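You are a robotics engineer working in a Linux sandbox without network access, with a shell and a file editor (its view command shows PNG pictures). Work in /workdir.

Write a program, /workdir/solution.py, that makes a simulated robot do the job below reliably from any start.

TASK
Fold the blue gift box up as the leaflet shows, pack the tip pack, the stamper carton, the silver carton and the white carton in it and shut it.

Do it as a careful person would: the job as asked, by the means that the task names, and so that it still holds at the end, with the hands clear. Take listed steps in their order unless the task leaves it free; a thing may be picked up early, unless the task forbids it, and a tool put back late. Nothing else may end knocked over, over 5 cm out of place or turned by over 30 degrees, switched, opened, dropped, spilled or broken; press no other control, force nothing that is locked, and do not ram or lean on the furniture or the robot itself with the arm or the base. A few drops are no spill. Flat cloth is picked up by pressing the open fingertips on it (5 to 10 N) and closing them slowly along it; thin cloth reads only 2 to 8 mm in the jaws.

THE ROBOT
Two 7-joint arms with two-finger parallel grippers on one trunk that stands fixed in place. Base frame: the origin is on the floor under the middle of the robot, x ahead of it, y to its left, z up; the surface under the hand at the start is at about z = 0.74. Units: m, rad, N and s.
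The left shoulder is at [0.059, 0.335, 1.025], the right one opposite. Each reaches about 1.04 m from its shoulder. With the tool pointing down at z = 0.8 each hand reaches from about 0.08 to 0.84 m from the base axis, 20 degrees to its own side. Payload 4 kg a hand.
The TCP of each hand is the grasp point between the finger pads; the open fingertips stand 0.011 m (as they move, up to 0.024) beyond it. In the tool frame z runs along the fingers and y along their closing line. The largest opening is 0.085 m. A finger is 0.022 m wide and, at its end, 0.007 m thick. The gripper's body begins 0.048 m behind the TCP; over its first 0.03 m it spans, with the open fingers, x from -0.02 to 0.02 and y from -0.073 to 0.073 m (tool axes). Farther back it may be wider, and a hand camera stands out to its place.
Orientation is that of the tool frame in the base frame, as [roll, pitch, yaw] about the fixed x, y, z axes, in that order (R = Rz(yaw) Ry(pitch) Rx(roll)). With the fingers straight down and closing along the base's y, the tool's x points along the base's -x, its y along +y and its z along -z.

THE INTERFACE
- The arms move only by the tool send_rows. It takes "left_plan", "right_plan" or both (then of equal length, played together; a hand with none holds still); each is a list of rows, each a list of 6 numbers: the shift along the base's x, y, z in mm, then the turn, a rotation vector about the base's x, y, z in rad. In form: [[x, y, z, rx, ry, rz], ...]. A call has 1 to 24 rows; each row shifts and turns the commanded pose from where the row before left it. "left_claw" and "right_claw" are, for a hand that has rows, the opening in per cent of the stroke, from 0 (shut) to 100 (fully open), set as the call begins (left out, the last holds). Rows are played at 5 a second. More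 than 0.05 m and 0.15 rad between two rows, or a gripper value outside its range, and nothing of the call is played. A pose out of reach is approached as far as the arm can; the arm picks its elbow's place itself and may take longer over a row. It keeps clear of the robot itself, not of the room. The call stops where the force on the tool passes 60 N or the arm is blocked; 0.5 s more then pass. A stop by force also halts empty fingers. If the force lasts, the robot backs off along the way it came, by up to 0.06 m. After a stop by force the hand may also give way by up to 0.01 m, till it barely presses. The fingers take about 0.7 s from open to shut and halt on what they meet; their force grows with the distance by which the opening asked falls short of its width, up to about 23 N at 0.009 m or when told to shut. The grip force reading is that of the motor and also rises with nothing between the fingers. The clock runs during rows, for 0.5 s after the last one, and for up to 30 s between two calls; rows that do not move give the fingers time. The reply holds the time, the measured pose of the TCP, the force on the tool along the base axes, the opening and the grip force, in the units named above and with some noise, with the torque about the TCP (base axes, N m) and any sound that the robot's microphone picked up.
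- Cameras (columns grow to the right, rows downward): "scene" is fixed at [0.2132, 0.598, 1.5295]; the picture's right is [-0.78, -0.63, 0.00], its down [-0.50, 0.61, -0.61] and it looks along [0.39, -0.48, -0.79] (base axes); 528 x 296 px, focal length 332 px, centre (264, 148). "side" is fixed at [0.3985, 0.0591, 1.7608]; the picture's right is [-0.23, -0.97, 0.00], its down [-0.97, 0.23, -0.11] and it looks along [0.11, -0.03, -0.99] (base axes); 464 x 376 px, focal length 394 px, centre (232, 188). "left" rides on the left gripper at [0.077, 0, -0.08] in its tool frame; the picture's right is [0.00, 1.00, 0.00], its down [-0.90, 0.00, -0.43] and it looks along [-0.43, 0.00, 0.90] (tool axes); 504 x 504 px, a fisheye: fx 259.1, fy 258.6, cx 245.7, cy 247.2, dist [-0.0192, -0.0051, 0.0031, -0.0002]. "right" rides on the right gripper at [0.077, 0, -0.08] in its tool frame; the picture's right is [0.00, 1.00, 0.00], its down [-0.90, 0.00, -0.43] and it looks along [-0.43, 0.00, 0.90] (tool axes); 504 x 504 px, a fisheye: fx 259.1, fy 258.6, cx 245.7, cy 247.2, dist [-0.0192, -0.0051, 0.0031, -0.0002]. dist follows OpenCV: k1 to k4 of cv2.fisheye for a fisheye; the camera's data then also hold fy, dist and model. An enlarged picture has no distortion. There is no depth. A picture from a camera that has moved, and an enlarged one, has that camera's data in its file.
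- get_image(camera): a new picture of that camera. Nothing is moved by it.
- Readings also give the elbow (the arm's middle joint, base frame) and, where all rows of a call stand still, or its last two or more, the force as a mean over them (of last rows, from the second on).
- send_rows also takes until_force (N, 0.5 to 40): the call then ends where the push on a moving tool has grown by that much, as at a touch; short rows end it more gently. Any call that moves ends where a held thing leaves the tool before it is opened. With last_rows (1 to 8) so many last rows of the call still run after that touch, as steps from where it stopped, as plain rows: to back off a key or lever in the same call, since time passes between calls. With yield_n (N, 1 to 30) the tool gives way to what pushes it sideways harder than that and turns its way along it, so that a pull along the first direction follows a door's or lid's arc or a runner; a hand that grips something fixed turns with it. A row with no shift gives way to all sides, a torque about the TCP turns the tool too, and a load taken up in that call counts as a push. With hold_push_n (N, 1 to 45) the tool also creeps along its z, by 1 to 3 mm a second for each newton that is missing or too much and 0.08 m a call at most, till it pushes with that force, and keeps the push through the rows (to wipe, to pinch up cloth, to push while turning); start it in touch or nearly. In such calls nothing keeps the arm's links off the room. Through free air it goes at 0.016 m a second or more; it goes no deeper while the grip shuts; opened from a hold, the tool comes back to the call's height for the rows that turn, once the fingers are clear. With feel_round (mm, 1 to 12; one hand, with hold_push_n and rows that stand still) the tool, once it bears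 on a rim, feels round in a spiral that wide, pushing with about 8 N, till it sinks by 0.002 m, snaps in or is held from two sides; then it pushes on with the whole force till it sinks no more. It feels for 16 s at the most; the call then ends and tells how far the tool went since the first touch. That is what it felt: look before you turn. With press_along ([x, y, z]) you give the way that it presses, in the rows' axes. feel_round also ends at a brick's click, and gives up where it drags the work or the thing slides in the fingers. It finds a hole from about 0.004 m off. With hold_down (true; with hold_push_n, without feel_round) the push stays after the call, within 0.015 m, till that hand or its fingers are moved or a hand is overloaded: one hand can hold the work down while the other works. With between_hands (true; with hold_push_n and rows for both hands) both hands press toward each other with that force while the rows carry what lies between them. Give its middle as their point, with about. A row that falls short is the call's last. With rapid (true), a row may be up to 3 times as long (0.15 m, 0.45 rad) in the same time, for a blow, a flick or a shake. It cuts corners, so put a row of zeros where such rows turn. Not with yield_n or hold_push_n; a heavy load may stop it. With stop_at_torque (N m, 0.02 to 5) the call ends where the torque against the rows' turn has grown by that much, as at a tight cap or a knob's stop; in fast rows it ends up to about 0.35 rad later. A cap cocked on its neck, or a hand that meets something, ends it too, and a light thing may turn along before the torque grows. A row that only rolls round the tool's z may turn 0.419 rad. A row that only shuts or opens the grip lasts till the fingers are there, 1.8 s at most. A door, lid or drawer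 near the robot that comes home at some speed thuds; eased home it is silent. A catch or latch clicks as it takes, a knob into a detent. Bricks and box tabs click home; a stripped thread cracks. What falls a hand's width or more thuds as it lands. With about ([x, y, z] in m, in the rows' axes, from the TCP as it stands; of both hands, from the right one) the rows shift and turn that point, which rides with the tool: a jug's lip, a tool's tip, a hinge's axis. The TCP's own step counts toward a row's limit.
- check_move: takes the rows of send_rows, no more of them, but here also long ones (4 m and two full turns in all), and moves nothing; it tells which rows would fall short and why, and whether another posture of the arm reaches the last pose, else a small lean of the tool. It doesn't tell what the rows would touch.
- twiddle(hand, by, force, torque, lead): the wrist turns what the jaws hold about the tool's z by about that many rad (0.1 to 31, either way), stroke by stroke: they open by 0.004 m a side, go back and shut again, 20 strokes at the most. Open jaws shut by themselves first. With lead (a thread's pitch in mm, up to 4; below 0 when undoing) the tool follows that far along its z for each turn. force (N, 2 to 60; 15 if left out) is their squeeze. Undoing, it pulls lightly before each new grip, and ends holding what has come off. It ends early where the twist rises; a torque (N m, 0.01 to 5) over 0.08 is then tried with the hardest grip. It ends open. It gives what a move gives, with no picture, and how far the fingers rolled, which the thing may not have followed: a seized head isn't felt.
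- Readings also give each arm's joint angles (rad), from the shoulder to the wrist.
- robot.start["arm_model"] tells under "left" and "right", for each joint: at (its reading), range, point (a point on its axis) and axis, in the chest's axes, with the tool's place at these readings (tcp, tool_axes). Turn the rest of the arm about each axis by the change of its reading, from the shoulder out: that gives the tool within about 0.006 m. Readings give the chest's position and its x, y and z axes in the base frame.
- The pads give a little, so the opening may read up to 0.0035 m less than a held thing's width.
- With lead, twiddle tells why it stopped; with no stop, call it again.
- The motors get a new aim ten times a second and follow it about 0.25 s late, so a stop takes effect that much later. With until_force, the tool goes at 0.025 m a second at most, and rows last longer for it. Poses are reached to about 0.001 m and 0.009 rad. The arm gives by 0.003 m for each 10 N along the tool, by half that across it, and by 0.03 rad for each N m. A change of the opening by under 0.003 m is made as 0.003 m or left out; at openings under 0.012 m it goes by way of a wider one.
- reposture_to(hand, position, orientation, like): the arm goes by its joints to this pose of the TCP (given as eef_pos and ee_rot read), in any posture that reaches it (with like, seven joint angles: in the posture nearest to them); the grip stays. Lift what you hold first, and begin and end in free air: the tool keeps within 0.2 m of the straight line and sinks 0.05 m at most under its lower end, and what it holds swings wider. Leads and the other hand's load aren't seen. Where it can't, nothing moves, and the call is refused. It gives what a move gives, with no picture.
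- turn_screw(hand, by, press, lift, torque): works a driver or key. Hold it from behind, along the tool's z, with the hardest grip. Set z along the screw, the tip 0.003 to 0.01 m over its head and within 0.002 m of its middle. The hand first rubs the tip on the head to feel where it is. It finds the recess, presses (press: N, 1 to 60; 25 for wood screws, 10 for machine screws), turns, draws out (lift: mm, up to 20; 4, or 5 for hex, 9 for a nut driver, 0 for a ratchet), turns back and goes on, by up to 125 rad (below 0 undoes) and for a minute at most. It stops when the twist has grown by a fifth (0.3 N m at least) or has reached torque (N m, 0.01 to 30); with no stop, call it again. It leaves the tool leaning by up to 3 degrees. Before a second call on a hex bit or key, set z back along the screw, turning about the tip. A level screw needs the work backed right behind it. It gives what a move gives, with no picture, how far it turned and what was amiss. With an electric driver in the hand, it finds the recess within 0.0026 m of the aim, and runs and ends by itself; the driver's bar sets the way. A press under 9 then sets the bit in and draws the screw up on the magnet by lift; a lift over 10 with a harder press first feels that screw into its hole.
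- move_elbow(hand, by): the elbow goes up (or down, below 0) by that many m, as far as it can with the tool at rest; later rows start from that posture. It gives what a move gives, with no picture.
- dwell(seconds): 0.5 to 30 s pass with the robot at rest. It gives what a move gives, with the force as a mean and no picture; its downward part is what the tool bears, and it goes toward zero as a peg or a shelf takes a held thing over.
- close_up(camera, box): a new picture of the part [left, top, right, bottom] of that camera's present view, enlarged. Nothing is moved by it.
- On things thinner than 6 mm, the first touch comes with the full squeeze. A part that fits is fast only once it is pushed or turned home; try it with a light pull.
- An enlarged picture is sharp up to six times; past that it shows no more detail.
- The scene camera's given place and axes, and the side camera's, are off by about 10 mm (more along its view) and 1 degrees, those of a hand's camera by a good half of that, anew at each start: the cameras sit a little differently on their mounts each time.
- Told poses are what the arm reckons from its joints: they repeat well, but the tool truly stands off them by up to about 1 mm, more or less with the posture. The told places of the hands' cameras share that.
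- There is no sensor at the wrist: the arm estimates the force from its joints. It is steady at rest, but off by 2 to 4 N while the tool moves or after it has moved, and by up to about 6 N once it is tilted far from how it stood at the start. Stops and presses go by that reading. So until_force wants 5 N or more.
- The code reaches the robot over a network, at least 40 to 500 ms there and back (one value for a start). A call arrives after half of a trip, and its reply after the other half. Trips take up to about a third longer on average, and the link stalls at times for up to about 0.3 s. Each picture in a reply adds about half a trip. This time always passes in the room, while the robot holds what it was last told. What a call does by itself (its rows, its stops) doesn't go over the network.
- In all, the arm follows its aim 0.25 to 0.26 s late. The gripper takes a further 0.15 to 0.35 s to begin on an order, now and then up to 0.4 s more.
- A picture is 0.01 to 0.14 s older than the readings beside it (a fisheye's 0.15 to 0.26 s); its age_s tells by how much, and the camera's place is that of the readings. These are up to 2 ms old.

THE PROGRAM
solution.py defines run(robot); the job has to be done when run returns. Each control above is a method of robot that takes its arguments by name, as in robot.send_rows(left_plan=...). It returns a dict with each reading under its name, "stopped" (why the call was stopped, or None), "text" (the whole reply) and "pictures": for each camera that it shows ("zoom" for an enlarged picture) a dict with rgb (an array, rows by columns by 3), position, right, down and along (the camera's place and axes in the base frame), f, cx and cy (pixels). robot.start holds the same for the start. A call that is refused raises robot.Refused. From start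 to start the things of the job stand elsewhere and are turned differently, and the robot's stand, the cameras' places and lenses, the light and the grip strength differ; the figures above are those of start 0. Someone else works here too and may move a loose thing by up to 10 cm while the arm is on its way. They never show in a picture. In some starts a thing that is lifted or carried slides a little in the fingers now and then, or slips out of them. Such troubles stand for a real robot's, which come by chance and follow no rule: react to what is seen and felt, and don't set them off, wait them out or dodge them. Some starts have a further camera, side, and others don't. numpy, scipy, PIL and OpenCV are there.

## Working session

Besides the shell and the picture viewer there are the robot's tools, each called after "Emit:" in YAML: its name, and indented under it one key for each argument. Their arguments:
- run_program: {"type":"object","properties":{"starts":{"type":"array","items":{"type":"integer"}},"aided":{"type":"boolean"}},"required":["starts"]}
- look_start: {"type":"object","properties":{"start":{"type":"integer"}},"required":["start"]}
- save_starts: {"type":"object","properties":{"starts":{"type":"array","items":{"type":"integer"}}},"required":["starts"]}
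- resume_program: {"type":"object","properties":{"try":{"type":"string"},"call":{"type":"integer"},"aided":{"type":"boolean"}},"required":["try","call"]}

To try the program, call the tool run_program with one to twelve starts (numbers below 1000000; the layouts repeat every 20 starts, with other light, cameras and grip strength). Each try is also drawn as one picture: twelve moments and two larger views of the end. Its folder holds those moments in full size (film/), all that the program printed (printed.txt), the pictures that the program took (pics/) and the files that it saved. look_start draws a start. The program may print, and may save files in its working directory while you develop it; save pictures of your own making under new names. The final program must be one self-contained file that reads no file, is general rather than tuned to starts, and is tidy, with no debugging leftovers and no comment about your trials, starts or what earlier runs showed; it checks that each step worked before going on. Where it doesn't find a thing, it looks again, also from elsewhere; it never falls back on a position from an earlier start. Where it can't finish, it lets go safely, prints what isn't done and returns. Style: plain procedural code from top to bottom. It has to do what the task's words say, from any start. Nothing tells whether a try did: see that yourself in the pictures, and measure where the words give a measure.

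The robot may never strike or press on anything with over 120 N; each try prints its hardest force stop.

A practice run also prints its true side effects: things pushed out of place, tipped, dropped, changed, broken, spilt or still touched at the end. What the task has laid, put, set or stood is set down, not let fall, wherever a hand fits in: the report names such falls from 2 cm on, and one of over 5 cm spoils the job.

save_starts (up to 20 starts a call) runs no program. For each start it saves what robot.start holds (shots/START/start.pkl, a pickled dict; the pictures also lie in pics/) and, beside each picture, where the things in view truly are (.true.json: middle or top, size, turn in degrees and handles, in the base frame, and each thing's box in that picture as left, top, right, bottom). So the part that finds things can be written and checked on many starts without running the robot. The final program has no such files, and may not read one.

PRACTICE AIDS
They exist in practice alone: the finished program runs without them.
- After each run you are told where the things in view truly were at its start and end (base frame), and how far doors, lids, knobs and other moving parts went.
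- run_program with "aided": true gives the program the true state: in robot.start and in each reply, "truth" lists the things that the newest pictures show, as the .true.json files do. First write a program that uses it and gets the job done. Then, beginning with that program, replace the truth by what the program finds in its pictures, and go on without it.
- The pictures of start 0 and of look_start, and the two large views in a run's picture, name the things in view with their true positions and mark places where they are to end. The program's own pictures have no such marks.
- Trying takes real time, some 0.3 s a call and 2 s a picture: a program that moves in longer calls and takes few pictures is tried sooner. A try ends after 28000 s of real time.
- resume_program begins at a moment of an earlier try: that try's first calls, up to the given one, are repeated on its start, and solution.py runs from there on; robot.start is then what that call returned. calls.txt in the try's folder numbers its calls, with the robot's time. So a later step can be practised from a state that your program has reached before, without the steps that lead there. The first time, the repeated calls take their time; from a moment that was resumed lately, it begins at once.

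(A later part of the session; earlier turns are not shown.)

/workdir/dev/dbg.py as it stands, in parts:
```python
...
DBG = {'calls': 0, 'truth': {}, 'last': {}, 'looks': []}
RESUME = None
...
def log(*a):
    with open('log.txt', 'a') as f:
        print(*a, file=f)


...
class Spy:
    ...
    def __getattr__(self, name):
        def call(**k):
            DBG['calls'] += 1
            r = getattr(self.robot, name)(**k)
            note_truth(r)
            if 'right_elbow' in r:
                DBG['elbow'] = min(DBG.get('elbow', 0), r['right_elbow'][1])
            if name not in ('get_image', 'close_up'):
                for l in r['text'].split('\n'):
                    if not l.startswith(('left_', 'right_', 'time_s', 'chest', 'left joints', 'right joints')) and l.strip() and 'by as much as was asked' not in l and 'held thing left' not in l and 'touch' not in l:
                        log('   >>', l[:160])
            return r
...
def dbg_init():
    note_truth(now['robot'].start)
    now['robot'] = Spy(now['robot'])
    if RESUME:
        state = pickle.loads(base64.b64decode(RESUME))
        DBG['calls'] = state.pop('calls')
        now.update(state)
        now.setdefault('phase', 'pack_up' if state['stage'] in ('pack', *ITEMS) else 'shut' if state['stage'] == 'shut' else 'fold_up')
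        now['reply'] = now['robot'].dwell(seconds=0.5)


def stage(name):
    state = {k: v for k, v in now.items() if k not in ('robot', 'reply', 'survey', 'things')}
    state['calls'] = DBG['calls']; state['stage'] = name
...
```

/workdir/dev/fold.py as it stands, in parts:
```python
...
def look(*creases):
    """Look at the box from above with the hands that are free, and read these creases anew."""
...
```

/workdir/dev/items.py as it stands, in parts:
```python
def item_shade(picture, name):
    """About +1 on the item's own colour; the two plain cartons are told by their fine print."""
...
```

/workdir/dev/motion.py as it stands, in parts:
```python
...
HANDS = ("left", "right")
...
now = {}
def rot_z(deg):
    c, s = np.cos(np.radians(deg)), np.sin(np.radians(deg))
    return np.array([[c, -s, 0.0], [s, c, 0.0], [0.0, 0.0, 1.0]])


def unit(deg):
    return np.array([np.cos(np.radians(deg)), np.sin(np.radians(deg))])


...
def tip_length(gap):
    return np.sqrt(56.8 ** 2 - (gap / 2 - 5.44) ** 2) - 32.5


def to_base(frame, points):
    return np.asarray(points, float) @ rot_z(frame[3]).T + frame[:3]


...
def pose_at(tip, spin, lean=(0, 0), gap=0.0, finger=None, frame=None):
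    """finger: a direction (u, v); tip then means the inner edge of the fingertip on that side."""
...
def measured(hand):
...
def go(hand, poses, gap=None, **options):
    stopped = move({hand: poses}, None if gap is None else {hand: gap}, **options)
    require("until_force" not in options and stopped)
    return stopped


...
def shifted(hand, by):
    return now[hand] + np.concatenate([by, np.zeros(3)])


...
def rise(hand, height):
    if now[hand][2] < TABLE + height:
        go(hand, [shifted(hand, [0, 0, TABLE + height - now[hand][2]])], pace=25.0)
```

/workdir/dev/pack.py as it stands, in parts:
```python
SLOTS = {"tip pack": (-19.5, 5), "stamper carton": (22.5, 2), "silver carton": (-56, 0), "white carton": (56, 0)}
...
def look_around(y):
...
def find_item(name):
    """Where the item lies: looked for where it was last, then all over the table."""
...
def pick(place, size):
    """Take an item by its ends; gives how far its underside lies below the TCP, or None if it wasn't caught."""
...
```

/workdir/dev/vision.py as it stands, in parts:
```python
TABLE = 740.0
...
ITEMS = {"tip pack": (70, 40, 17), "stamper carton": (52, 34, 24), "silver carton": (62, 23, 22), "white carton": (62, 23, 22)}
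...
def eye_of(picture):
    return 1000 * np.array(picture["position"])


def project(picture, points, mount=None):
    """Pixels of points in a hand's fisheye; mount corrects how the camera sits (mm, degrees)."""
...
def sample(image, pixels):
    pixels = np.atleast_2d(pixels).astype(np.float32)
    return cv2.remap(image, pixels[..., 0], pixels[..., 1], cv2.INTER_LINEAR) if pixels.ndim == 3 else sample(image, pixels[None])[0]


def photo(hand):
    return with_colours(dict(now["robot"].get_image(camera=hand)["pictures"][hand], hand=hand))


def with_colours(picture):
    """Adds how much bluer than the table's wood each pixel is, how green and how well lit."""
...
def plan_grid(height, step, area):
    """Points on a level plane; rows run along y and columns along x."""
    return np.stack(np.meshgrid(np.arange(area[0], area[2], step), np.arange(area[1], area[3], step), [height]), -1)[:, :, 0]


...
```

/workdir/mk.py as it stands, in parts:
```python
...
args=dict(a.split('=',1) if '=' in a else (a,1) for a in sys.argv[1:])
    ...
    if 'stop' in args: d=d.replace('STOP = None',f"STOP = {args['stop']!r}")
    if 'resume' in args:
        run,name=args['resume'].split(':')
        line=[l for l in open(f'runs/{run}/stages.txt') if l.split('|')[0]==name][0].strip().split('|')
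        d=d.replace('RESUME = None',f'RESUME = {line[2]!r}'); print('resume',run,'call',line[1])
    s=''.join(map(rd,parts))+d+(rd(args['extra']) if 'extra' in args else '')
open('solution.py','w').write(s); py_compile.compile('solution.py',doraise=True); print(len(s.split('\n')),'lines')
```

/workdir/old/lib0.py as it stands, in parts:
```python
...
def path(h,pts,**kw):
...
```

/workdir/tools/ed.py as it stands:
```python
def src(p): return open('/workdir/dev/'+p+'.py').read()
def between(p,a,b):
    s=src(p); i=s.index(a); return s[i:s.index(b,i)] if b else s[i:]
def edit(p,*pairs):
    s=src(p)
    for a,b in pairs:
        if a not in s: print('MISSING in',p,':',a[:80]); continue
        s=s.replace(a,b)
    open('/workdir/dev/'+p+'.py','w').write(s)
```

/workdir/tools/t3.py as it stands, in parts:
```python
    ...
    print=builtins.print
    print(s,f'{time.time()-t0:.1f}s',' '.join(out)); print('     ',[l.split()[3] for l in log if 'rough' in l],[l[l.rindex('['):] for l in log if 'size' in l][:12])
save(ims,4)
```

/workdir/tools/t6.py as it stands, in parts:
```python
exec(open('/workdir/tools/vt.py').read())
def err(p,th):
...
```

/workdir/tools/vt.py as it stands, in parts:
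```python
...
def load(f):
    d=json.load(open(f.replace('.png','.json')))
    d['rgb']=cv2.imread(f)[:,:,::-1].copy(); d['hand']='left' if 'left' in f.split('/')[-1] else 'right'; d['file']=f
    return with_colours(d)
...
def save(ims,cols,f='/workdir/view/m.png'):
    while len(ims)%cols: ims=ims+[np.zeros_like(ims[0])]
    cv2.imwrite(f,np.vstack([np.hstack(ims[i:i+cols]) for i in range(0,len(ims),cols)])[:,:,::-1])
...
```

```bash
cd /workdir && python3 - <<'E'
import sys; sys.path.insert(0,'tools')
from ed import *
s=open('mk.py').read()
a=s.index("    if 'resume' in args:"); b=s.index("    s=''.join(map(rd,parts))+d")
s=s[:a]+'''    if 'resume' in args:
        states={}
        for one in args['resume'].split(','):
            run,name=one.split(':')
            line=[l for l in open(f'runs/{run}/stages.txt') if l.split('|')[0]==name][0].strip().split('|')
            t=[l for l in open(f'runs/{run}/log.txt') if l.startswith(f'== {name} (')][0]
            states[int(re.search(r', (\\d+)s\\)',t).group(1))]=line[2]; print('resume',run,'call',line[1],t.strip())
        d=d.replace('RESUME = None',f'RESUME = {states!r}')
'''+s[b:]
open('mk.py','w').write(s)
edit('dbg',('''        state = pickle.loads(base64.b64decode(RESUME))
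        DBG['calls'] = state.pop('calls')
        now.update(state)
        now.setdefault('phase', 'pack_up' if state['stage'] in ('pack', *ITEMS) else 'shut' if state['stage'] == 'shut' else 'fold_up')
        now['reply'] = now['robot'].dwell(seconds=0.5)
''','''        now['reply'] = now['robot'].dwell(seconds=0.5)
        state = pickle.loads(base64.b64decode(RESUME[min(RESUME, key=lambda t: abs(t + 1 - now['reply']['time_s']))]))
        DBG['calls'] = state.pop('calls') + 1
        now.update(state)
'''),("'held thing left' not in l and","'held thing left' not in l and 'stops so far' not in l and 'can: row 1' not in l and"))
E
cat > dev/x3.py <<'E'


def run(robot):
    now.update(robot=robot, reply=robot.start, holder=None, creases={}, items={}, packed=set(), mounts=dict.fromkeys(HANDS, np.zeros(6)))
    now.update({hand: measured(hand) for hand in HANDS})
    dbg_init()
    def el(tag): log(tag, now['reply']['right_elbow'], now['reply']['right_joint angles'])
    name = now['stage'][:-3]
    drop = {'tip pack': -45, 'stamper carton': -52, 'silver carton': -75, 'white carton': -45}[name]
    place, size = find_item(name); el('found')
    below = pick(place, size); el('picked')
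    def underside_at(u, v, z):
        return pose_at([u, v, z + below - tip_length(size[0])], 0, gap=size[0])
    u, v = SLOTS[name]; aside = u + 6 * np.sign(u)
    go("right", [shifted("right", [0, 0, TABLE + 42 + below - now["right"][2]])], pace=15.0)
    go("right", [underside_at(aside, -140, 42), underside_at(aside, -120, 66)], pace=30.0, rest=2)
    go("right", [underside_at(aside, drop, 66)], pace=20.0, rest=1); el('over')
    go("right", [now["right"]], 85, rest=6)
    rise("right", 120)
    look(); el('look')
    t = DBG['truth'][name]; log(t)
    at = 1000 * np.array(t['centre']) + [6, -5, 0]
    ring = []
    for back, side in ((0, 0), (70, 70), (125, 0), (70, -70)):
        go("right", [[*(at[:2] - back * unit(-10) + side * unit(80)), TABLE + 115, -10, 0, 0]], 85, rest=2)
        ring.append(photo("right"))
    el('ring')
    around = look_around(60); el('60')
    around += look_around(-240); el('-240')
    keep = ('rgb', 'position', 'right', 'down', 'along', 'f', 'fy', 'cx', 'cy', 'dist', 'hand')
    pickle.dump(dict(name=name, at=at, truth=DBG['truth'], now={k: now[k] for k in ('box', 'creases', 'items', 'packed', 'mounts')},
                     ring=[{k: p[k] for k in keep} for p in ring], around=[{k: p[k] for k in keep} for p in around]), open('case0.pkl', 'wb'))
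E
./mk.py extra=x3 "resume=058_start25:tip pack4.5,058_start23:stamper carton4.5,058_start32:silver carton4.5,058_start37:white carton4.5"; sed -n '/== white carton4.5/,/== tip pack9/p' runs/058_start31/log.txt | cut -c1-180
```

```text
resume 058_start25 call 302 == tip pack4.5 (call 302, 592s) elbow before -0.1568
resume 058_start23 call 327 == stamper carton4.5 (call 327, 676s) elbow before -0.326
resume 058_start32 call 349 == silver carton4.5 (call 349, 674s) elbow before -0.1998
resume 058_start37 call 366 == white carton4.5 (call 366, 775s) elbow before -0.2461
1188 lines
== white carton4.5 (call 367, 648s) elbow before -0.269
   fit white carton 0.09 0.10 [ 555.4 -143.6  762.   108. ] (62, 23, 22) err[71.4  0.4] z-8 11 t0 uv[  29.4 -316.    19. ]
   rough white carton 0.40 [ 485.4 -143.5  770.    95. ] err[1.4 0.5] z0 -2 t0 uv[  29.4 -316.    19. ]
   fit white carton 0.43 0.29 [ 484.9 -143.6  770.    97. ] (62, 23, 22) err[0.9 0.4] z0 0 t0 uv[  29.4 -316.    19. ]
676s grip r:[  30.6 -314.4   18.7] F[-0.  2. -1.] g62.0 |  box[-0.7 -1.1] 0.4 t0
677s carried None r:[  30.7 -314.9   52.1] F[ 0.  1. -0.] g62.0 |  box[-0.7 -1.1] 0.4 t0
679s carried None r:[  63.1 -118.5   76.8] F[-0.  1. -0.] g62.0 |  box[-0.7 -1.1] 0.4 t0
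679s   look [500.7 172.4  -8.3] [239, 87] box[-0.6 -0.5] 0.3 t0 lbe=90/85 rbe=78/83
682s carried None r:[62.5  1.5 75.9] F[1. 1. 0.] g62.0 |  box[-0.6 -0.5] 0.3 t0
686s carried None r:[57.4  1.4 17.1] F[-0.  2.  1.] g62.0 |  box[-0.6 -0.5] 0.3 t0
687s down r:[56.9  1.6 13.6] F[-1.  2.  1.] g62.0 |  box[-0.6 -0.5] 0.3 t0
   fit white carton 0.59 [556.8 165.8 764.8  81.7] (62, 23, 22) err[0.8 0.8] z-0 -0 t0 uv[55.8  0.6 14. ]
== tip pack9 (call 396, 693s) elbow before -0.3441
```

Emit:
resume_program:
  try: "058_start25"
  call: 302
  aided: true

```text
start 25: the program ran to its end; ended at 664 s after 38 calls; force stops 0; side effects: none; picture: runs/059_start25/film.png
truly, at the start (base frame, m): blue gift box middle [0.457, 0.0, 0.741], turned -39.0 degrees; tip pack middle [0.306, -0.205, 0.756], turned -146.0 degrees; blue gift box inside top [0.458, 0.001, 0.743], turned -39.0 degrees; stamper carton middle [0.349, -0.263, 0.76], turned -143.0 degrees; silver carton middle [0.39, -0.317, 0.759], turned -145.0 degrees; white carton middle [0.428, -0.369, 0.759], turned -144.0 degrees; blue gift box front wall middle [0.4, -0.07, 0.741], turned to -0.0 degrees (shut 90.0, open 0.0); blue gift box left front ear middle [0.317, -0.005, 0.741], turned to -0.0 degrees (shut 90.0, open 0.0); blue gift box wall top middle [0.382, -0.092, 0.741], turned to -0.0 degrees (shut 90.0, open 0.0); blue gift box left side middle [0.375, 0.067, 0.741], turned to -0.0 degrees (shut 90.0, open 0.0); blue gift box inner wall middle [0.365, -0.112, 0.741], turned to 0.0 degrees (shut 90.0, open 0.0); blue gift box right front ear middle [0.48, -0.138, 0.741], turned to -0.0 degrees (shut 90.0, open 0.0); blue gift box back wall middle [0.514, 0.07, 0.741],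 turned to -0.0 degrees (shut 90.0, open 0.0); blue gift box left back ear middle [0.432, 0.137, 0.741], turned to 0.0 degrees (shut 90.0, open 0.0); blue gift box right side middle [0.539, -0.067, 0.741], turned to -0.0 degrees (shut 90.0, open 0.0); blue gift box right back ear middle [0.596, 0.003, 0.741], turned to 0.0 degrees (shut 90.0, open 0.0)
truly, at the end (base frame, m): blue gift box middle [0.506, 0.162, 0.741], turned -9.0 degrees; tip pack middle [0.474, 0.126, 0.777], turned -100.0 degrees; blue gift box inside top [0.507, 0.164, 0.743], turned -9.0 degrees; stamper carton middle [0.349, -0.263, 0.76], turned -143.0 degrees; silver carton middle [0.39, -0.318, 0.759], turned -145.0 degrees; white carton middle [0.428, -0.369, 0.759], turned -144.0 degrees; blue gift box lid flap middle [0.542, 0.375, 0.847], turned to 56.1 degrees (shut 90.0, open 0.0); blue gift box lid middle [0.533, 0.322, 0.797], turned to 0.4 degrees (shut 90.0, open 0.0); blue gift box right lid wing middle [0.607, 0.303, 0.813], turned to 90.6 degrees (shut 90.0, open 0.0); blue gift box left lid wing middle [0.456, 0.328, 0.813], turned to 90.2 degrees (shut 90.0, open 0.0); blue gift box back wall middle [0.521, 0.249, 0.754], turned to 30.0 degrees (shut 90.0, open 0.0); blue gift box right back ear middle [0.571, 0.219, 0.766], turned to 83.9 degrees (shut 90.0, open 0.0); blue gift box left back ear middle [0.463, 0.236, 0.766], turned to 84.8 degrees (shut 90.0, open 0.0); cream parts board middle [0.368, -0.289, 0.744], turned -143.0 degrees; blue gift box right side middle [0.587, 0.149, 0.766], turned to 89.5 degrees (shut 90.0, open 0.0); blue gift box left side middle [0.426, 0.176, 0.766], turned to 89.5 degrees (shut 90.0, open 0.0)
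truly, parts that move: blue gift box front wall turns from 90 (shut) to 0 (open) degrees: -0 at the start, -0.2 to 90.6 on the way, 89.4 at the end; blue gift box left front ear turns from 90 (shut) to 0 (open) degrees: -0 at the start, -20.6 to 143.9 on the way, 89.6 at the end; blue gift box wall top turns from 90 (shut) to 0 (open) degrees: -0 at the start, -1.5 to 94.6 on the way, 92.6 at the end; blue gift box left side turns from 90 (shut) to 0 (open) degrees: -0 at the start, -0 to 143.8 on the way, 89.5 at the end; blue gift box inner wall turns from 90 (shut) to 0 (open) degrees: 0 at the start, 0 to 123 on the way, 86.5 at the end; blue gift box right front ear turns from 90 (shut) to 0 (open) degrees: -0 at the start, -27.9 to 143.3 on the way, 89.6 at the end; blue gift box back wall turns from 90 (shut) to 0 (open) degrees: -0 at the start, -0.7 to 85.7 on the way, 30 at the end; blue gift box left back ear turns from 90 (shut) to 0 (open) degrees: 0 at the start, -20.6 to 147.3 on the way, 84.8 at the end
```

Emit:
resume_program:
  try: "058_start32"
  call: 349
  aided: true

```text
start 32: the program ran to its end; ended at 728 s after 33 calls; force stops 0; side effects: none; picture: runs/060_start32/film.png
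truly, at the start (base frame, m): blue gift box middle [0.468, 0.068, 0.741], turned -98.0 degrees; tip pack middle [0.527, -0.117, 0.756], turned 163.0 degrees; blue gift box inside top [0.47, 0.068, 0.743], turned -98.0 degrees; stamper carton middle [0.51, -0.188, 0.76], turned 166.0 degrees; silver carton middle [0.494, -0.254, 0.759], turned 164.0 degrees; white carton middle [0.479, -0.316, 0.759], turned 165.0 degrees; cream parts board middle [0.502, -0.219, 0.744], turned 166.0 degrees; blue gift box front wall middle [0.378, 0.081, 0.741], turned to -0.0 degrees (shut 90.0, open 0.0); blue gift box left side middle [0.483, 0.173, 0.741], turned to -0.0 degrees (shut 90.0, open 0.0); blue gift box wall top middle [0.351, 0.085, 0.741], turned to -0.0 degrees (shut 90.0, open 0.0); blue gift box back wall middle [0.558, 0.055, 0.741], turned to -0.0 degrees (shut 90.0, open 0.0); blue gift box left front ear middle [0.392, 0.186, 0.741], turned to -0.0 degrees (shut 90.0, open 0.0); blue gift box right side middle [0.453, -0.036, 0.741], turned to -0.0 degrees (shut 90.0, open 0.0); blue gift box inner wall middle [0.324, 0.089, 0.741], turned to -0.0 degrees (shut 90.0, open 0.0); blue gift box right front ear middle [0.362, -0.023, 0.741], turned to -0.0 degrees (shut 90.0, open 0.0); blue gift box left back ear middle [0.572, 0.16, 0.741], turned to 0.0 degrees (shut 90.0, open 0.0)
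truly, at the end (base frame, m): blue gift box middle [0.5, 0.171, 0.741], turned -9.0 degrees; tip pack middle [0.483, 0.179, 0.751], turned -99.0 degrees; blue gift box inside top [0.5, 0.172, 0.743], turned -9.0 degrees; stamper carton middle [0.524, 0.169, 0.755], turned -100.0 degrees; silver carton middle [0.426, 0.096, 0.771], turned -90.0 degrees; white carton middle [0.479, -0.316, 0.759], turned 165.0 degrees; blue gift box lid flap middle [0.536, 0.386, 0.843], turned to 56.8 degrees (shut 90.0, open 0.0); blue gift box right lid wing middle [0.602, 0.313, 0.811], turned to 90.0 degrees (shut 90.0, open 0.0); blue gift box lid middle [0.527, 0.331, 0.794], turned to 0.3 degrees (shut 90.0, open 0.0); blue gift box left lid wing middle [0.449, 0.338, 0.811], turned to 89.2 degrees (shut 90.0, open 0.0); blue gift box back wall middle [0.514, 0.257, 0.753], turned to 28.5 degrees (shut 90.0, open 0.0); blue gift box right back ear middle [0.565, 0.227, 0.766], turned to 83.6 degrees (shut 90.0, open 0.0); blue gift box left back ear middle [0.457, 0.245, 0.766], turned to 83.6 degrees (shut 90.0, open 0.0); cream parts board middle [0.502, -0.219, 0.744], turned 166.0 degrees; blue gift box right side middle [0.581, 0.157, 0.766], turned to 89.5 degrees (shut 90.0, open 0.0); blue gift box left side middle [0.42, 0.184, 0.766], turned to 89.5 degrees (shut 90.0, open 0.0)
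truly, parts that move: blue gift box front wall turns from 90 (shut) to 0 (open) degrees: -0 at the start, -0.2 to 90.6 on the way, 89.4 at the end; blue gift box left side turns from 90 (shut) to 0 (open) degrees: -0 at the start, -0 to 143.2 on the way, 89.5 at the end; blue gift box wall top turns from 90 (shut) to 0 (open) degrees: -0 at the start, -1.9 to 94.8 on the way, 92.9 at the end; blue gift box back wall turns from 90 (shut) to 0 (open) degrees: -0 at the start, -0.8 to 86.8 on the way, 28.5 at the end; blue gift box left front ear turns from 90 (shut) to 0 (open) degrees: -0 at the start, -19 to 142.6 on the way, 89.6 at the end; blue gift box right side turns from 90 (shut) to 0 (open) degrees: -0 at the start, -0 to 142.7 on the way, 89.5 at the end; blue gift box inner wall turns from 90 (shut) to 0 (open) degrees: -0 at the start, -0 to 125.8 on the way, 86.3 at the end; blue gift box right front ear turns from 90 (shut) to 0 (open) degrees: -0 at the start, -17.5 to 145.3 on the way, 89.6 at the end
```

Emit:
resume_program:
  try: "058_start37"
  call: 366
  aided: true

```text
start 37: the program crashed; ended at 813 s after 19 calls; force stops 0; side effects: none; picture: runs/061_start37/film.png
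truly, at the start (base frame, m): blue gift box middle [0.548, 0.192, 0.741], turned -64.0 degrees; tip pack middle [0.437, -0.15, 0.756], turned -76.0 degrees; blue gift box inside top [0.549, 0.193, 0.743], turned -64.0 degrees; stamper carton middle [0.507, -0.129, 0.76], turned -73.0 degrees; silver carton middle [0.572, -0.109, 0.759], turned -75.0 degrees; white carton middle [0.633, -0.09, 0.759], turned -74.0 degrees; blue gift box left side middle [0.502, 0.287, 0.741], turned to -0.0 degrees (shut 90.0, open 0.0); blue gift box left front ear middle [0.419, 0.247, 0.741], turned to -0.0 degrees (shut 90.0, open 0.0); blue gift box front wall middle [0.466, 0.153, 0.741], turned to -0.0 degrees (shut 90.0, open 0.0); blue gift box wall top middle [0.441, 0.141, 0.741], turned to -0.0 degrees (shut 90.0, open 0.0); blue gift box left back ear middle [0.583, 0.326, 0.741], turned to 0.0 degrees (shut 90.0, open 0.0); blue gift box inner wall middle [0.417, 0.129, 0.741], turned to 0.0 degrees (shut 90.0, open 0.0); blue gift box back wall middle [0.63, 0.232, 0.741], turned to -0.0 degrees (shut 90.0, open 0.0); cream parts board middle [0.537, -0.119, 0.744], turned -73.0 degrees; blue gift box right side middle [0.594, 0.097, 0.741], turned to -0.0 degrees (shut 90.0, open 0.0); blue gift box right front ear middle [0.51, 0.057, 0.741], turned to -0.0 degrees (shut 90.0, open 0.0)
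truly, at the end (base frame, m): blue gift box middle [0.501, 0.174, 0.741], turned -9.0 degrees; tip pack middle [0.482, 0.182, 0.751], turned -99.0 degrees; blue gift box inside top [0.502, 0.176, 0.743], turned -9.0 degrees; stamper carton middle [0.523, 0.173, 0.755], turned -99.0 degrees; silver carton middle [0.445, 0.183, 0.754], turned -99.0 degrees; white carton middle [0.565, 0.186, 0.754], turned 82.0 degrees; blue gift box right side middle [0.582, 0.161, 0.766], turned to 89.5 degrees (shut 90.0, open 0.0); blue gift box right back ear middle [0.566, 0.231, 0.766], turned to 83.6 degrees (shut 90.0, open 0.0); blue gift box wall top middle [0.491, 0.112, 0.789], turned to 92.6 degrees (shut 90.0, open 0.0); blue gift box right front ear middle [0.543, 0.103, 0.766], turned to 89.6 degrees (shut 90.0, open 0.0); blue gift box back wall middle [0.515, 0.261, 0.753], turned to 28.8 degrees (shut 90.0, open 0.0); blue gift box inner wall middle [0.492, 0.115, 0.766], turned to 86.5 degrees (shut 90.0, open 0.0); blue gift box lid flap middle [0.536, 0.389, 0.844], turned to 57.6 degrees (shut 90.0, open 0.0); blue gift box front wall middle [0.491, 0.108, 0.766], turned to 89.4 degrees (shut 90.0, open 0.0); blue gift box right lid wing middle [0.603, 0.316, 0.812], turned to 88.2 degrees (shut 90.0, open 0.0); blue gift box left back ear middle [0.458, 0.247, 0.766], turned to 85.5 degrees (shut 90.0, open 0.0)
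truly, parts that move: blue gift box left side turns from 90 (shut) to 0 (open) degrees: -0 at the start, -0 to 144.3 on the way, 89.5 at the end; blue gift box left front ear turns from 90 (shut) to 0 (open) degrees: -0 at the start, -21.9 to 144.6 on the way, 89.6 at the end; blue gift box front wall turns from 90 (shut) to 0 (open) degrees: -0 at the start, -0.2 to 91.5 on the way, 89.4 at the end; blue gift box wall top turns from 90 (shut) to 0 (open) degrees: -0 at the start, -1.9 to 94.8 on the way, 92.6 at the end; blue gift box left back ear turns from 90 (shut) to 0 (open) degrees: 0 at the start, -21.9 to 147.7 on the way, 85.5 at the end; blue gift box inner wall turns from 90 (shut) to 0 (open) degrees: 0 at the start, 0 to 126.8 on the way, 86.5 at the end; blue gift box back wall turns from 90 (shut) to 0 (open) degrees: -0 at the start, -0.9 to 81.8 on the way, 28.8 at the end; blue gift box right side turns from 90 (shut) to 0 (open) degrees: -0 at the start, -0 to 143.8 on the way, 89.5 at the end
Traceback (most recent call last):
  File "solution.py", line 1180, in run
    go("right", [[*(at[:2] - back * unit(-10) + side * unit(80)), TABLE + 115, -10, 0, 0]], 85, rest=2)
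    ~~^^^^^^^^^^^^^^^^^^^^^^^^^^^^^^^^^^^^^^^^^^^^^^^^^^^^^^^^^^^^^^^^^^^^^^^^^^^^^^^^^^^^^^^^^^^^^^^^^
  File "solution.py", line 113, in go
    require("until_force" not in options and stopped)
    ~~~~~~~^^^^^^^^^^^^^^^^^^^^^^^^^^^^^^^^^^^^^^^^^^
  File "solution.py", line 108, in require
    raise RuntimeError(f"a move was stopped: {stopped}")
RuntimeError: a move was stopped: right hand out of reach, approached as far as the arm can: row 1 (row 1: joint 4 at its end (1 is at the shoulder); short by 0.022 m and 0.0 rad)
```

Emit:
resume_program:
  try: "058_start23"
  call: 327
  aided: true

```text
start 23: the program ran to its end; ended at 734 s after 33 calls; force stops 0; side effects: none; picture: runs/062_start23/film.png
truly, at the start (base frame, m): blue gift box middle [0.437, 0.119, 0.741], turned -67.0 degrees; tip pack middle [0.661, -0.232, 0.756], turned 62.0 degrees; blue gift box inside top [0.439, 0.12, 0.743], turned -67.0 degrees; stamper carton middle [0.595, -0.202, 0.76], turned 65.0 degrees; silver carton middle [0.533, -0.173, 0.759], turned 63.0 degrees; white carton middle [0.475, -0.146, 0.759], turned 64.0 degrees; cream parts board middle [0.566, -0.188, 0.744], turned 65.0 degrees; blue gift box back wall middle [0.521, 0.154, 0.741], turned to -0.0 degrees (shut 90.0, open 0.0); blue gift box front wall middle [0.353, 0.084, 0.741], turned to -0.0 degrees (shut 90.0, open 0.0); blue gift box left side middle [0.396, 0.217, 0.741], turned to -0.0 degrees (shut 90.0, open 0.0); blue gift box right side middle [0.477, 0.021, 0.741], turned to -0.0 degrees (shut 90.0, open 0.0); blue gift box wall top middle [0.328, 0.074, 0.741], turned to -0.0 degrees (shut 90.0, open 0.0); blue gift box left back ear middle [0.48, 0.251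, 0.741], turned to 0.0 degrees (shut 90.0, open 0.0); blue gift box right back ear middle [0.561, 0.056, 0.741], turned to 0.0 degrees (shut 90.0, open 0.0); blue gift box left front ear middle [0.311, 0.181, 0.741], turned to -0.0 degrees (shut 90.0, open 0.0); blue gift box right front ear middle [0.392, -0.014, 0.741], turned to -0.0 degrees (shut 90.0, open 0.0)
truly, at the end (base frame, m): blue gift box middle [0.497, 0.164, 0.741], turned -9.0 degrees; tip pack middle [0.479, 0.17, 0.751], turned 81.0 degrees; blue gift box inside top [0.497, 0.165, 0.743], turned -9.0 degrees; stamper carton middle [0.518, 0.12, 0.769], turned -101.0 degrees; silver carton middle [0.533, -0.173, 0.759], turned 63.0 degrees; white carton middle [0.475, -0.146, 0.759], turned 64.0 degrees; blue gift box lid flap middle [0.529, 0.373, 0.852], turned to 55.6 degrees (shut 90.0, open 0.0); blue gift box lid middle [0.521, 0.321, 0.8], turned to 0.4 degrees (shut 90.0, open 0.0); blue gift box right lid wing middle [0.597, 0.302, 0.816], turned to 87.2 degrees (shut 90.0, open 0.0); blue gift box left lid wing middle [0.444, 0.326, 0.816], turned to 90.6 degrees (shut 90.0, open 0.0); blue gift box back wall middle [0.51, 0.25, 0.754], turned to 31.9 degrees (shut 90.0, open 0.0); blue gift box right back ear middle [0.561, 0.22, 0.766], turned to 84.8 degrees (shut 90.0, open 0.0); blue gift box left back ear middle [0.453, 0.237, 0.766], turned to 84.2 degrees (shut 90.0, open 0.0); blue gift box right side middle [0.578, 0.151, 0.766], turned to 89.5 degrees (shut 90.0, open 0.0); cream parts board middle [0.566, -0.188, 0.744], turned 65.0 degrees; blue gift box left side middle [0.416, 0.176, 0.766], turned to 89.5 degrees (shut 90.0, open 0.0)
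truly, parts that move: blue gift box back wall turns from 90 (shut) to 0 (open) degrees: -0 at the start, -0.7 to 83.1 on the way, 31.9 at the end; blue gift box front wall turns from 90 (shut) to 0 (open) degrees: -0 at the start, -0.2 to 90.6 on the way, 89.4 at the end; blue gift box left side turns from 90 (shut) to 0 (open) degrees: -0 at the start, -0 to 145.2 on the way, 89.5 at the end; blue gift box right side turns from 90 (shut) to 0 (open) degrees: -0 at the start, -0 to 142.5 on the way, 89.5 at the end; blue gift box wall top turns from 90 (shut) to 0 (open) degrees: -0 at the start, -2 to 94.5 on the way, 92.4 at the end; blue gift box left back ear turns from 90 (shut) to 0 (open) degrees: 0 at the start, -24.5 to 146 on the way, 84.2 at the end; blue gift box right back ear turns from 90 (shut) to 0 (open) degrees: 0 at the start, -17 to 145.7 on the way, 84.8 at the end; blue gift box left front ear turns from 90 (shut) to 0 (open) degrees: -0 at the start, -24.6 to 144.4 on the way, 89.6 at the end
```

```bash
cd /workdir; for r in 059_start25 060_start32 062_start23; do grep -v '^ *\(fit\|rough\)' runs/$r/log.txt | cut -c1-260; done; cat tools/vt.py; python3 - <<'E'
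import pickle,numpy as np,cv2
rows=[]
for r in ('059_start25','060_start32','062_start23'):
    c=pickle.load(open(f'/workdir/runs/{r}/case0.pkl','rb'))
    rows.append(np.hstack([p['rgb'][0:400,50:450] for p in c['ring']]))
cv2.imwrite('/workdir/view/m.png',np.vstack(rows)[...,::-1])
E
```

```text
found [0.1889, -0.2729, 1.4211] [0.452, 0.342, -0.012, 2.363, 0.002, 0.433, -1.431]
624s grip r:[-137.4 -396.4   14.1] F[ 1. -1.  4.] g68.3 | LS=90 RS=90 lfe=90 rfe=90 lbe=85 rbe=84 FW=89 WT=93 IW=86 BW=30 FLAP=56 lw=90 rw=91 box[-0.4  0.9] 0.7 t0
picked [0.2519, -0.241, 1.3878] [0.461, 0.529, -0.002, 2.414, -0.009, 0.199, -1.433]
over [0.311, -0.1082, 1.279] [0.74, 0.923, -0.187, 1.134, 0.166, 1.096, -1.11]
638s   look [506.5 162.5  -9.7] [209, 194] box[-0.4 -0.6] 0.7 t0 lbe=90/85
look [0.2439, -0.163, 1.3639] [0.757, 0.63, 0.106, 1.201, -0.194, 1.185, -2.367]
{'name': 'tip pack', 'centre': [0.474, 0.126, 0.777], 'size': [0.07, 0.04, 0.017], 'yaw': -100.0, 'tilt': 57, 'foot_top_z': [0.743, 0.811]}
ring [0.2639, -0.153, 1.3469] [0.733, 0.7, -0.206, 1.511, 0.162, 0.946, -1.161]
60 [0.338, -0.1209, 1.2611] [0.661, 0.972, 0.143, 0.447, -0.122, 1.728, -2.168]
-240 [0.157, -0.361, 1.4331] [-0.248, 0.253, -0.609, 1.777, 0.157, 1.159, 1.162]
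found [0.2801, -0.2372, 1.371] [0.424, 0.599, 0.374, 1.843, -0.302, 0.754, -1.808]
688s grip r:[  63.5 -419.3   17.6] F[-0.  1.  1.] g62.0 | LS=90 RS=90 lfe=90 rfe=90 lbe=84 rbe=84 FW=89 WT=93 IW=86 BW=28 FLAP=57 lw=89 rw=90 box[-0.3 -0.1] 0.4 t0
picked [0.3169, -0.2381, 1.3449] [0.365, 0.702, 0.281, 1.878, -0.319, 0.604, -1.731]
over [0.2719, -0.109, 1.3131] [0.824, 0.817, -0.087, 1.33, 0.077, 0.997, -1.091]
702s   look [501.1 171.8  -9.2] [219, 174] box[-1. -1.] 0.2 t0 lbe=90/84 rbe=92/84 FLAP=63/57
look [0.2309, -0.146, 1.3621] [0.845, 0.637, 0.232, 1.196, -0.269, 1.201, -2.327]
{'name': 'silver carton', 'centre': [0.426, 0.096, 0.771], 'size': [0.062, 0.023, 0.022], 'yaw': -90.0, 'tilt': 90, 'foot_top_z': [0.74, 0.802]}
ring [0.2249, -0.1629, 1.3742] [0.813, 0.593, -0.12, 1.712, 0.089, 0.841, -1.15]
60 [0.3319, -0.115, 1.2629] [0.686, 0.965, 0.25, 0.463, -0.206, 1.723, -2.143]
-240 [0.1529, -0.349, 1.435] [-0.136, 0.232, -0.463, 1.775, 0.113, 1.161, 1.206]
found [0.3351, -0.212, 1.3211] [0.424, 0.787, 0.344, 1.426, -0.291, 0.977, -0.45]
691s grip r:[ 152.2 -345.6   18.1] F[-2.  3.  1.] g51.8 | LS=90 RS=90 lfe=90 rfe=90 lbe=84 rbe=85 FW=89 WT=92 IW=87 BW=32 FLAP=56 lw=91 rw=87 box[0.3 1.8] -0.1 t0
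picked [0.3571, -0.207, 1.296] [0.412, 0.866, 0.314, 1.473, -0.318, 0.852, -0.429]
over [0.282, -0.067, 1.2672] [0.888, 0.953, 0.291, 1.04, -0.255, 1.178, -0.775]
705s   look [497.4 163.8  -9. ] [237, 198] box[-0.4  0.1] 0.0 t0 rbe=75/85
look [0.1961, -0.1042, 1.3529] [1.056, 0.668, 0.656, 1.239, -0.546, 1.267, -2.136]
{'name': 'stamper carton', 'centre': [0.518, 0.12, 0.769], 'size': [0.052, 0.034, 0.024], 'yaw': -101.0, 'tilt': 90, 'foot_top_z': [0.743, 0.795]}
ring [0.2268, -0.0981, 1.3331] [0.967, 0.744, 0.312, 1.424, -0.25, 1.011, -0.777]
60 [0.3201, -0.091, 1.2539] [0.763, 0.986, 0.632, 0.469, -0.529, 1.758, -2.059]
-240 [0.143, -0.3148, 1.4369] [0.248, 0.201, 0.005, 1.789, 0.0, 1.154, 1.332]
import sys,glob,json,time,re
src=''.join(open(f'/workdir/dev/{p}.py').read() for p in ('motion','vision','items'))
exec(src)
np.set_printoptions(precision=1, suppress=True, linewidth=200)
def load(f):
    d=json.load(open(f.replace('.png','.json')))
    d['rgb']=cv2.imread(f)[:,:,::-1].copy(); d['hand']='left' if 'left' in f.split('/')[-1] else 'right'; d['file']=f
    return with_colours(d)
def hand_pics(run):
    return [load(f) for f in sorted(glob.glob(f'/workdir/runs/{run}/pics/*.png')) if re.search(r'/(?!000)\d+_(left|right)',f)]
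def draw(pic,outlines,k=2,col=(255,0,0)):
    im=cv2.resize(pic['rgb'],None,fx=k,fy=k,interpolation=cv2.INTER_CUBIC)
    for o in outlines: cv2.polylines(im,[np.round(16*((o+0.5)*k-0.5)).astype(np.int32)],True,col,1,cv2.LINE_AA,4)
    return im
def save(ims,cols,f='/workdir/view/m.png'):
    while len(ims)%cols: ims=ims+[np.zeros_like(ims[0])]
    cv2.imwrite(f,np.vstack([np.hstack(ims[i:i+cols]) for i in range(0,len(ims),cols)])[:,:,::-1])
def truth(s):
    th={}
    for g in glob.glob(f'/workdir/shots/{s%20}/pics/*.true.json'):
        for t in json.load(open(g))['things']: th[t['name']]=t
    return th
now['mounts']={h:np.zeros(6) for h in HANDS}
```

View /workdir/view/m.png

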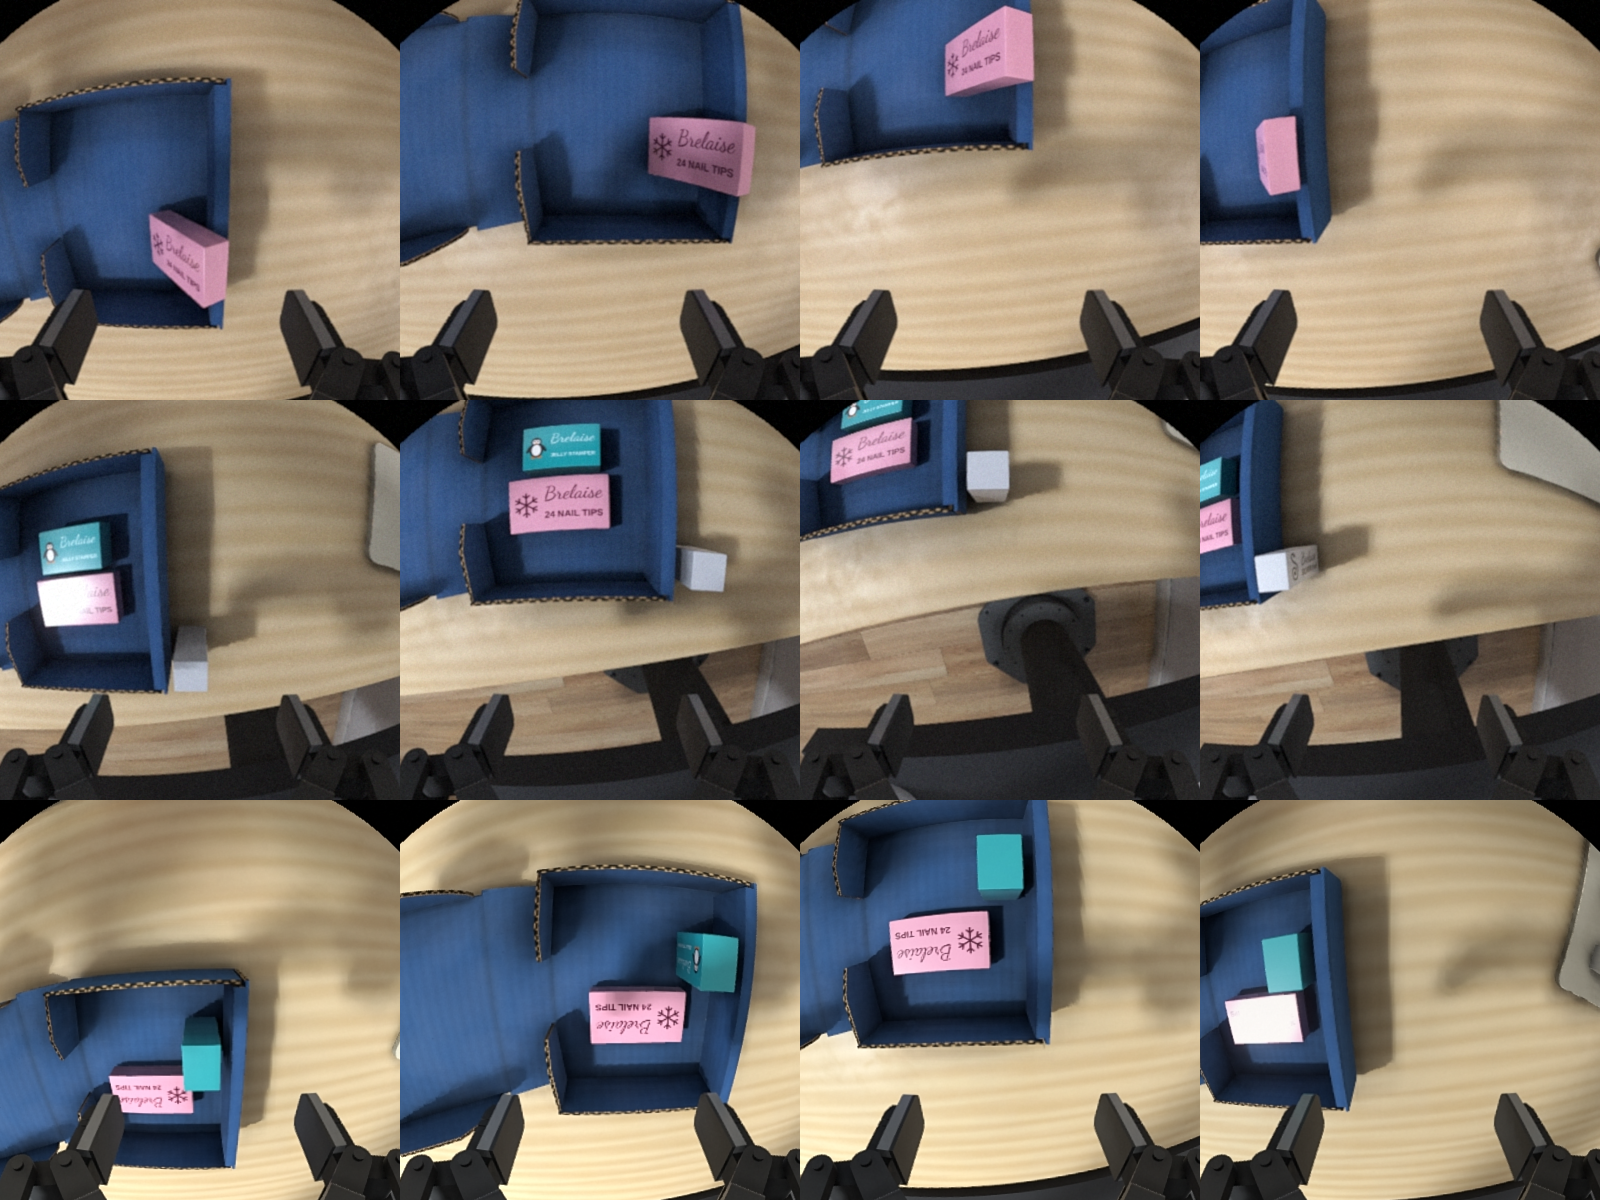

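```bash
cd /workdir && cat > dev/loose.py <<'E'


def solid_of(place, size):
    """A block, as its middle, axes and size, from the middle of its top and its yaw."""
    return place[:3] - [0, 0, size[2] / 2], rot_z(place[3]), np.array(size, float)


def obstacles(name):
    """The table, the box's standing walls and the items packed beside this one, as blocks."""
    blocks = [([0, 0, -50], (2000, 2000, 100)), ([0, 0, 1], (163, 133, 4)), ([0, -63.2, 25], (163, 9.6, 51))]
    for sign in (-1, 1):
        blocks += [([81.5 * sign, 0, 25], (3, 127, 49)), ([57 * sign, 64.5, 25], (50, 7, 49))]
    return [(to_base(now["box"], middle), rot_z(now["box"][3]), np.array(size)) for middle, size in blocks] + [
        solid_of(now["items"][other], size) for other, size in now["packed"].items() if other != name]


def distance_to(solid, points):
    beyond = np.abs((points - solid[0]) @ solid[1]) - solid[2] / 2
    return np.linalg.norm(np.maximum(beyond, 0), axis=-1) + np.minimum(beyond.max(-1), 0)


def ray_hits(solid, eye, rays):
    """Where each ray enters the block and where it leaves it; it misses if the two come in the wrong order."""
    along = solid[1].T @ rays + 1e-9
    middle, half = (solid[1].T @ (solid[0] - eye))[:, None] / along, solid[2][:, None] / 2 / np.abs(along)
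    return (middle - half).max(0), (middle + half).min(0)


def item_mask(picture, name):
    """1 on the item's colour and 0 beside it, and how far that can be trusted in glare and darkness."""
    if ITEMS[name][1] > 30:
        mask = item_shade(picture, name)
    else:
        tint = picture["tint"]
        mask = np.clip(np.minimum.reduce([tint - 0.1, 0.36 - tint, 0.08 - np.abs(picture["green"])]) / 0.03, 0, 1) * (picture["light"] > 0.3)
    mask = cv2.morphologyEx(mask.astype(np.float32), cv2.MORPH_OPEN, np.ones((3, 3)))
    return cv2.morphologyEx(mask, cv2.MORPH_CLOSE, np.ones((7, 7))), picture["lit"] * (picture["rgb"].min(2) < 235)


def sight_lines(pictures, name, centre, half, step):
    """For each picture: its eye, rays through the place, how far they are free, what they show and how surely."""
    grid = plan_grid(centre[2], step, np.concatenate([centre[:2] - half, centre[:2] + half]))
    views = []
    for picture in pictures:
        eye, pixels = eye_of(picture), project(picture, grid)
        rays = (grid - eye).reshape(-1, 3).T / np.linalg.norm(grid - eye, axis=-1).ravel()
        hits = [ray_hits(solid, eye, rays) for solid in obstacles(name)]
        free = np.min([np.where(enter < leave, enter, 1e3) for enter, leave in hits], axis=0)
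        views.append((eye, rays, free, *(sample(image, pixels).ravel() for image in item_mask(picture, name))))
    return views


def fit_solid(pictures, name, centre):
    """The item near the centre as a block in any attitude, and how well that covers it in the pictures (0 to 1)."""
    def solid(numbers):
        return numbers[:3], cv2.Rodrigues(numbers[3:] / 30)[0], np.array(ITEMS[name], float)

    def misses(numbers, views, blur):
        parts = []
        for eye, rays, free, mask, trust in views:
            enter, leave = ray_hits(solid(numbers), eye, rays)
            parts.append(trust * (np.clip(0.5 + (np.minimum(leave, free + blur) - enter) / (2 * blur), 0, 1) - mask))
        return np.concatenate(parts)

    def refined(numbers, views, blur):
        found = least_squares(misses, numbers, args=(views, blur), diff_step=None, max_nfev=15)
        return 1 - 2 * found.cost / sum((trust * mask) @ (trust * mask) + 1 for *_, mask, trust in views), found.x
    coarse = sight_lines(pictures, name, centre, 70, 3.0)
    starts = [np.append(centre, 30 * turn) for turn in Rotation.random(200, random_state=0).as_rotvec()]
    starts.sort(key=lambda numbers: np.square(misses(numbers, coarse, 8.0)).sum())
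    _, numbers = max((refined(numbers, coarse, 6.0) for numbers in starts[:12]), key=lambda found: found[0])
    score, numbers = refined(numbers, sight_lines(pictures, name, numbers[:3], 60, 1.2), 2.0)
    return score, solid(numbers)


def find_lump(pictures, name, near):
    """The spot, not far from where the item was last, that shows its colour in all the pictures."""
    grid = np.array([plan_grid(TABLE + z, 5.0, np.concatenate([near[:2] - 200, near[:2] + 200])) for z in range(10, 70, 10)])
    seen_in = [sample(item_mask(picture, name)[0], project(picture, level)) for level in grid for picture in pictures]
    shown = np.reshape(seen_in, (len(grid), len(pictures), *grid.shape[1:3])).mean(1) ** 3
    for other, place in now["items"].items():
        if other != name:
            shown *= distance_to(solid_of(place, ITEMS[other]), grid) > 4
    score = ndimage.gaussian_filter(shown, (0.7, 2, 2)) - ndimage.gaussian_filter(shown, (0.7, 8, 8))
    return grid[np.unravel_index(score.argmax(), score.shape)]
E
cat > tools/t7.py <<'E'
import pickle
exec(open('/workdir/tools/vt.py').read())
from scipy.optimize import least_squares
from scipy import ndimage
exec(open('/workdir/dev/loose.py').read())
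def edges(s):
    import itertools
    c=np.array(list(itertools.product((-.5,.5),repeat=3)))*s[2]
    return [np.linspace(a,b,6)@s[1].T+s[0] for i,a in enumerate(c) for b in c[i+1:] if (a!=b).sum()==1]
ims=[]
for f in sys.argv[1:]:
    c=pickle.load(open(f,'rb')); name=c['name']; now.update(c['now'])
    if isinstance(now['packed'],set): now['packed']={n:ITEMS[n] for n in now['packed']}
    ring=[with_colours(p) for p in c['ring']]; t=c['truth'][name]; tc=1000*np.array(t['centre'])
    t0=time.time()
    if c.get('around'):
        at=find_lump([with_colours(p) for p in c['around'][:2]],name,tc+[30,50,0]); print('lump',at-tc,end=' ')
    at=find_lump(ring,name,tc+[30,50,0]); print('lump',at-tc,end=' ')
    sc,s=fit_solid(ring,name,at)
    print(f,name,f'{sc:.2f} err',s[0]-tc,'tilt',np.degrees(np.arccos(abs(s[1][2,2]))).round(),t['tilt'],'inclines',np.degrees(np.arcsin(s[1][2])),f'{time.time()-t0:.1f}s')
    for p in ring:
        x,y=project(p,tc).astype(int); x=np.clip(x,70,434); y=np.clip(y,70,434)
        m=item_mask(p,name); q=dict(p,rgb=np.dstack([m[0]*255,m[0]*255,(1-m[1])*255]).astype(np.uint8))
        for pp in (p,q):
            im=pp['rgb'].copy()
            for e in edges(s): cv2.polylines(im,[np.round(16*project(p,e)).astype(np.int32)],False,(255,0,0),1,cv2.LINE_AA,4)
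            ims.append(im[y-70:y+70,x-70:x+70])
save(ims,8)
E
python3 tools/t7.py runs/0{59,60,62}_*/case0.pkl
```

```text
lump [  0.  10. -27.] lump [ 0.  0. -7.] runs/059_start25/case0.pkl tip pack 0.97 err [-0.4 -0.2  1. ] tilt 58.0 57 inclines [ 57.4   2.8 -32.5] 3.3s
lump [ 0.  5. 19.] lump [ 0.  0. 29.] runs/060_start32/case0.pkl silver carton 0.75 err [2.4 4.5 0.1] tilt 85.0 90 inclines [-80.2  -8.6  -4.7] 3.2s
lump [ 0.  0. 21.] lump [ 0.  0. 11.] runs/062_start23/case0.pkl stamper carton 0.82 err [-0.6 -3.8  0.1] tilt 86.0 90 inclines [-85.5   1.1   4.3] 3.0s
```

View /workdir/view/m.png

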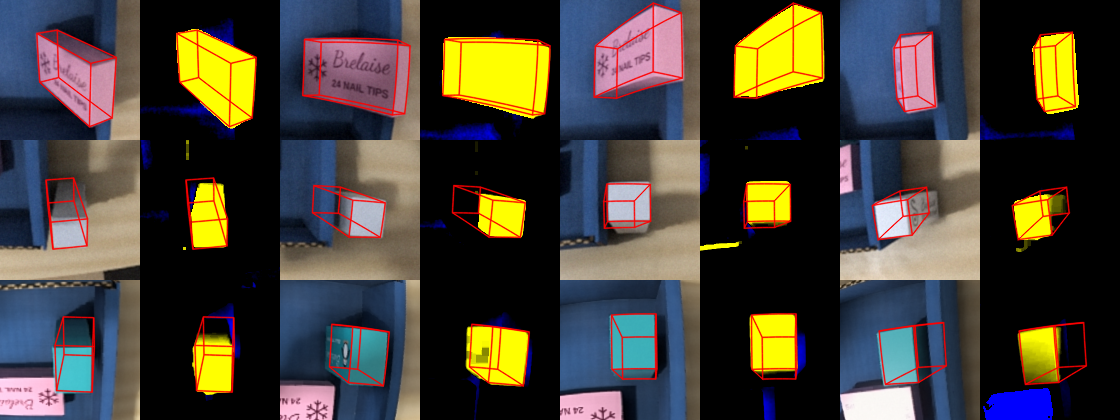

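```bash
cd /workdir && python3 - <<'E'
import pickle
exec(open('/workdir/tools/vt.py').read())
import matplotlib
ims=[]
for f,ids in (('060_start32',(0,3)),('062_start23',(0,3))):
    c=pickle.load(open(f'runs/{f}/case0.pkl','rb')); now.update(c['now']); tc=1000*np.array(c['truth'][c['name']]['centre'])
    for i in ids:
        p=with_colours(c['ring'][i]); x,y=project(p,tc).astype(int); sl=np.s_[y-45:y+45,x-45:x+45]
        cm=lambda a,lo,hi: cv2.applyColorMap(np.clip((a-lo)/(hi-lo)*255,0,255).astype(np.uint8),cv2.COLORMAP_TURBO)[...,::-1]
        for im in (p['rgb'],cm(p['tint'],-0.1,0.4),cm(p['green'],-0.1,0.2),cm(p['light'],0,1.25)):
            ims.append(cv2.resize(im[sl],None,fx=2,fy=2,interpolation=0))
        np.set_printoptions(precision=2)
        pts=tc+np.array([[0,0,z] for z in (-25,-15,-5,5,15,25)]); px=project(p,pts)
        print(f,i,*[sample(p[k],px) for k in ('tint','green','light')])
save(ims,8)
E
```

```text
Traceback (most recent call last):
  File "<stdin>", line 3, in <module>
ModuleNotFoundError: No module named 'matplotlib'
```

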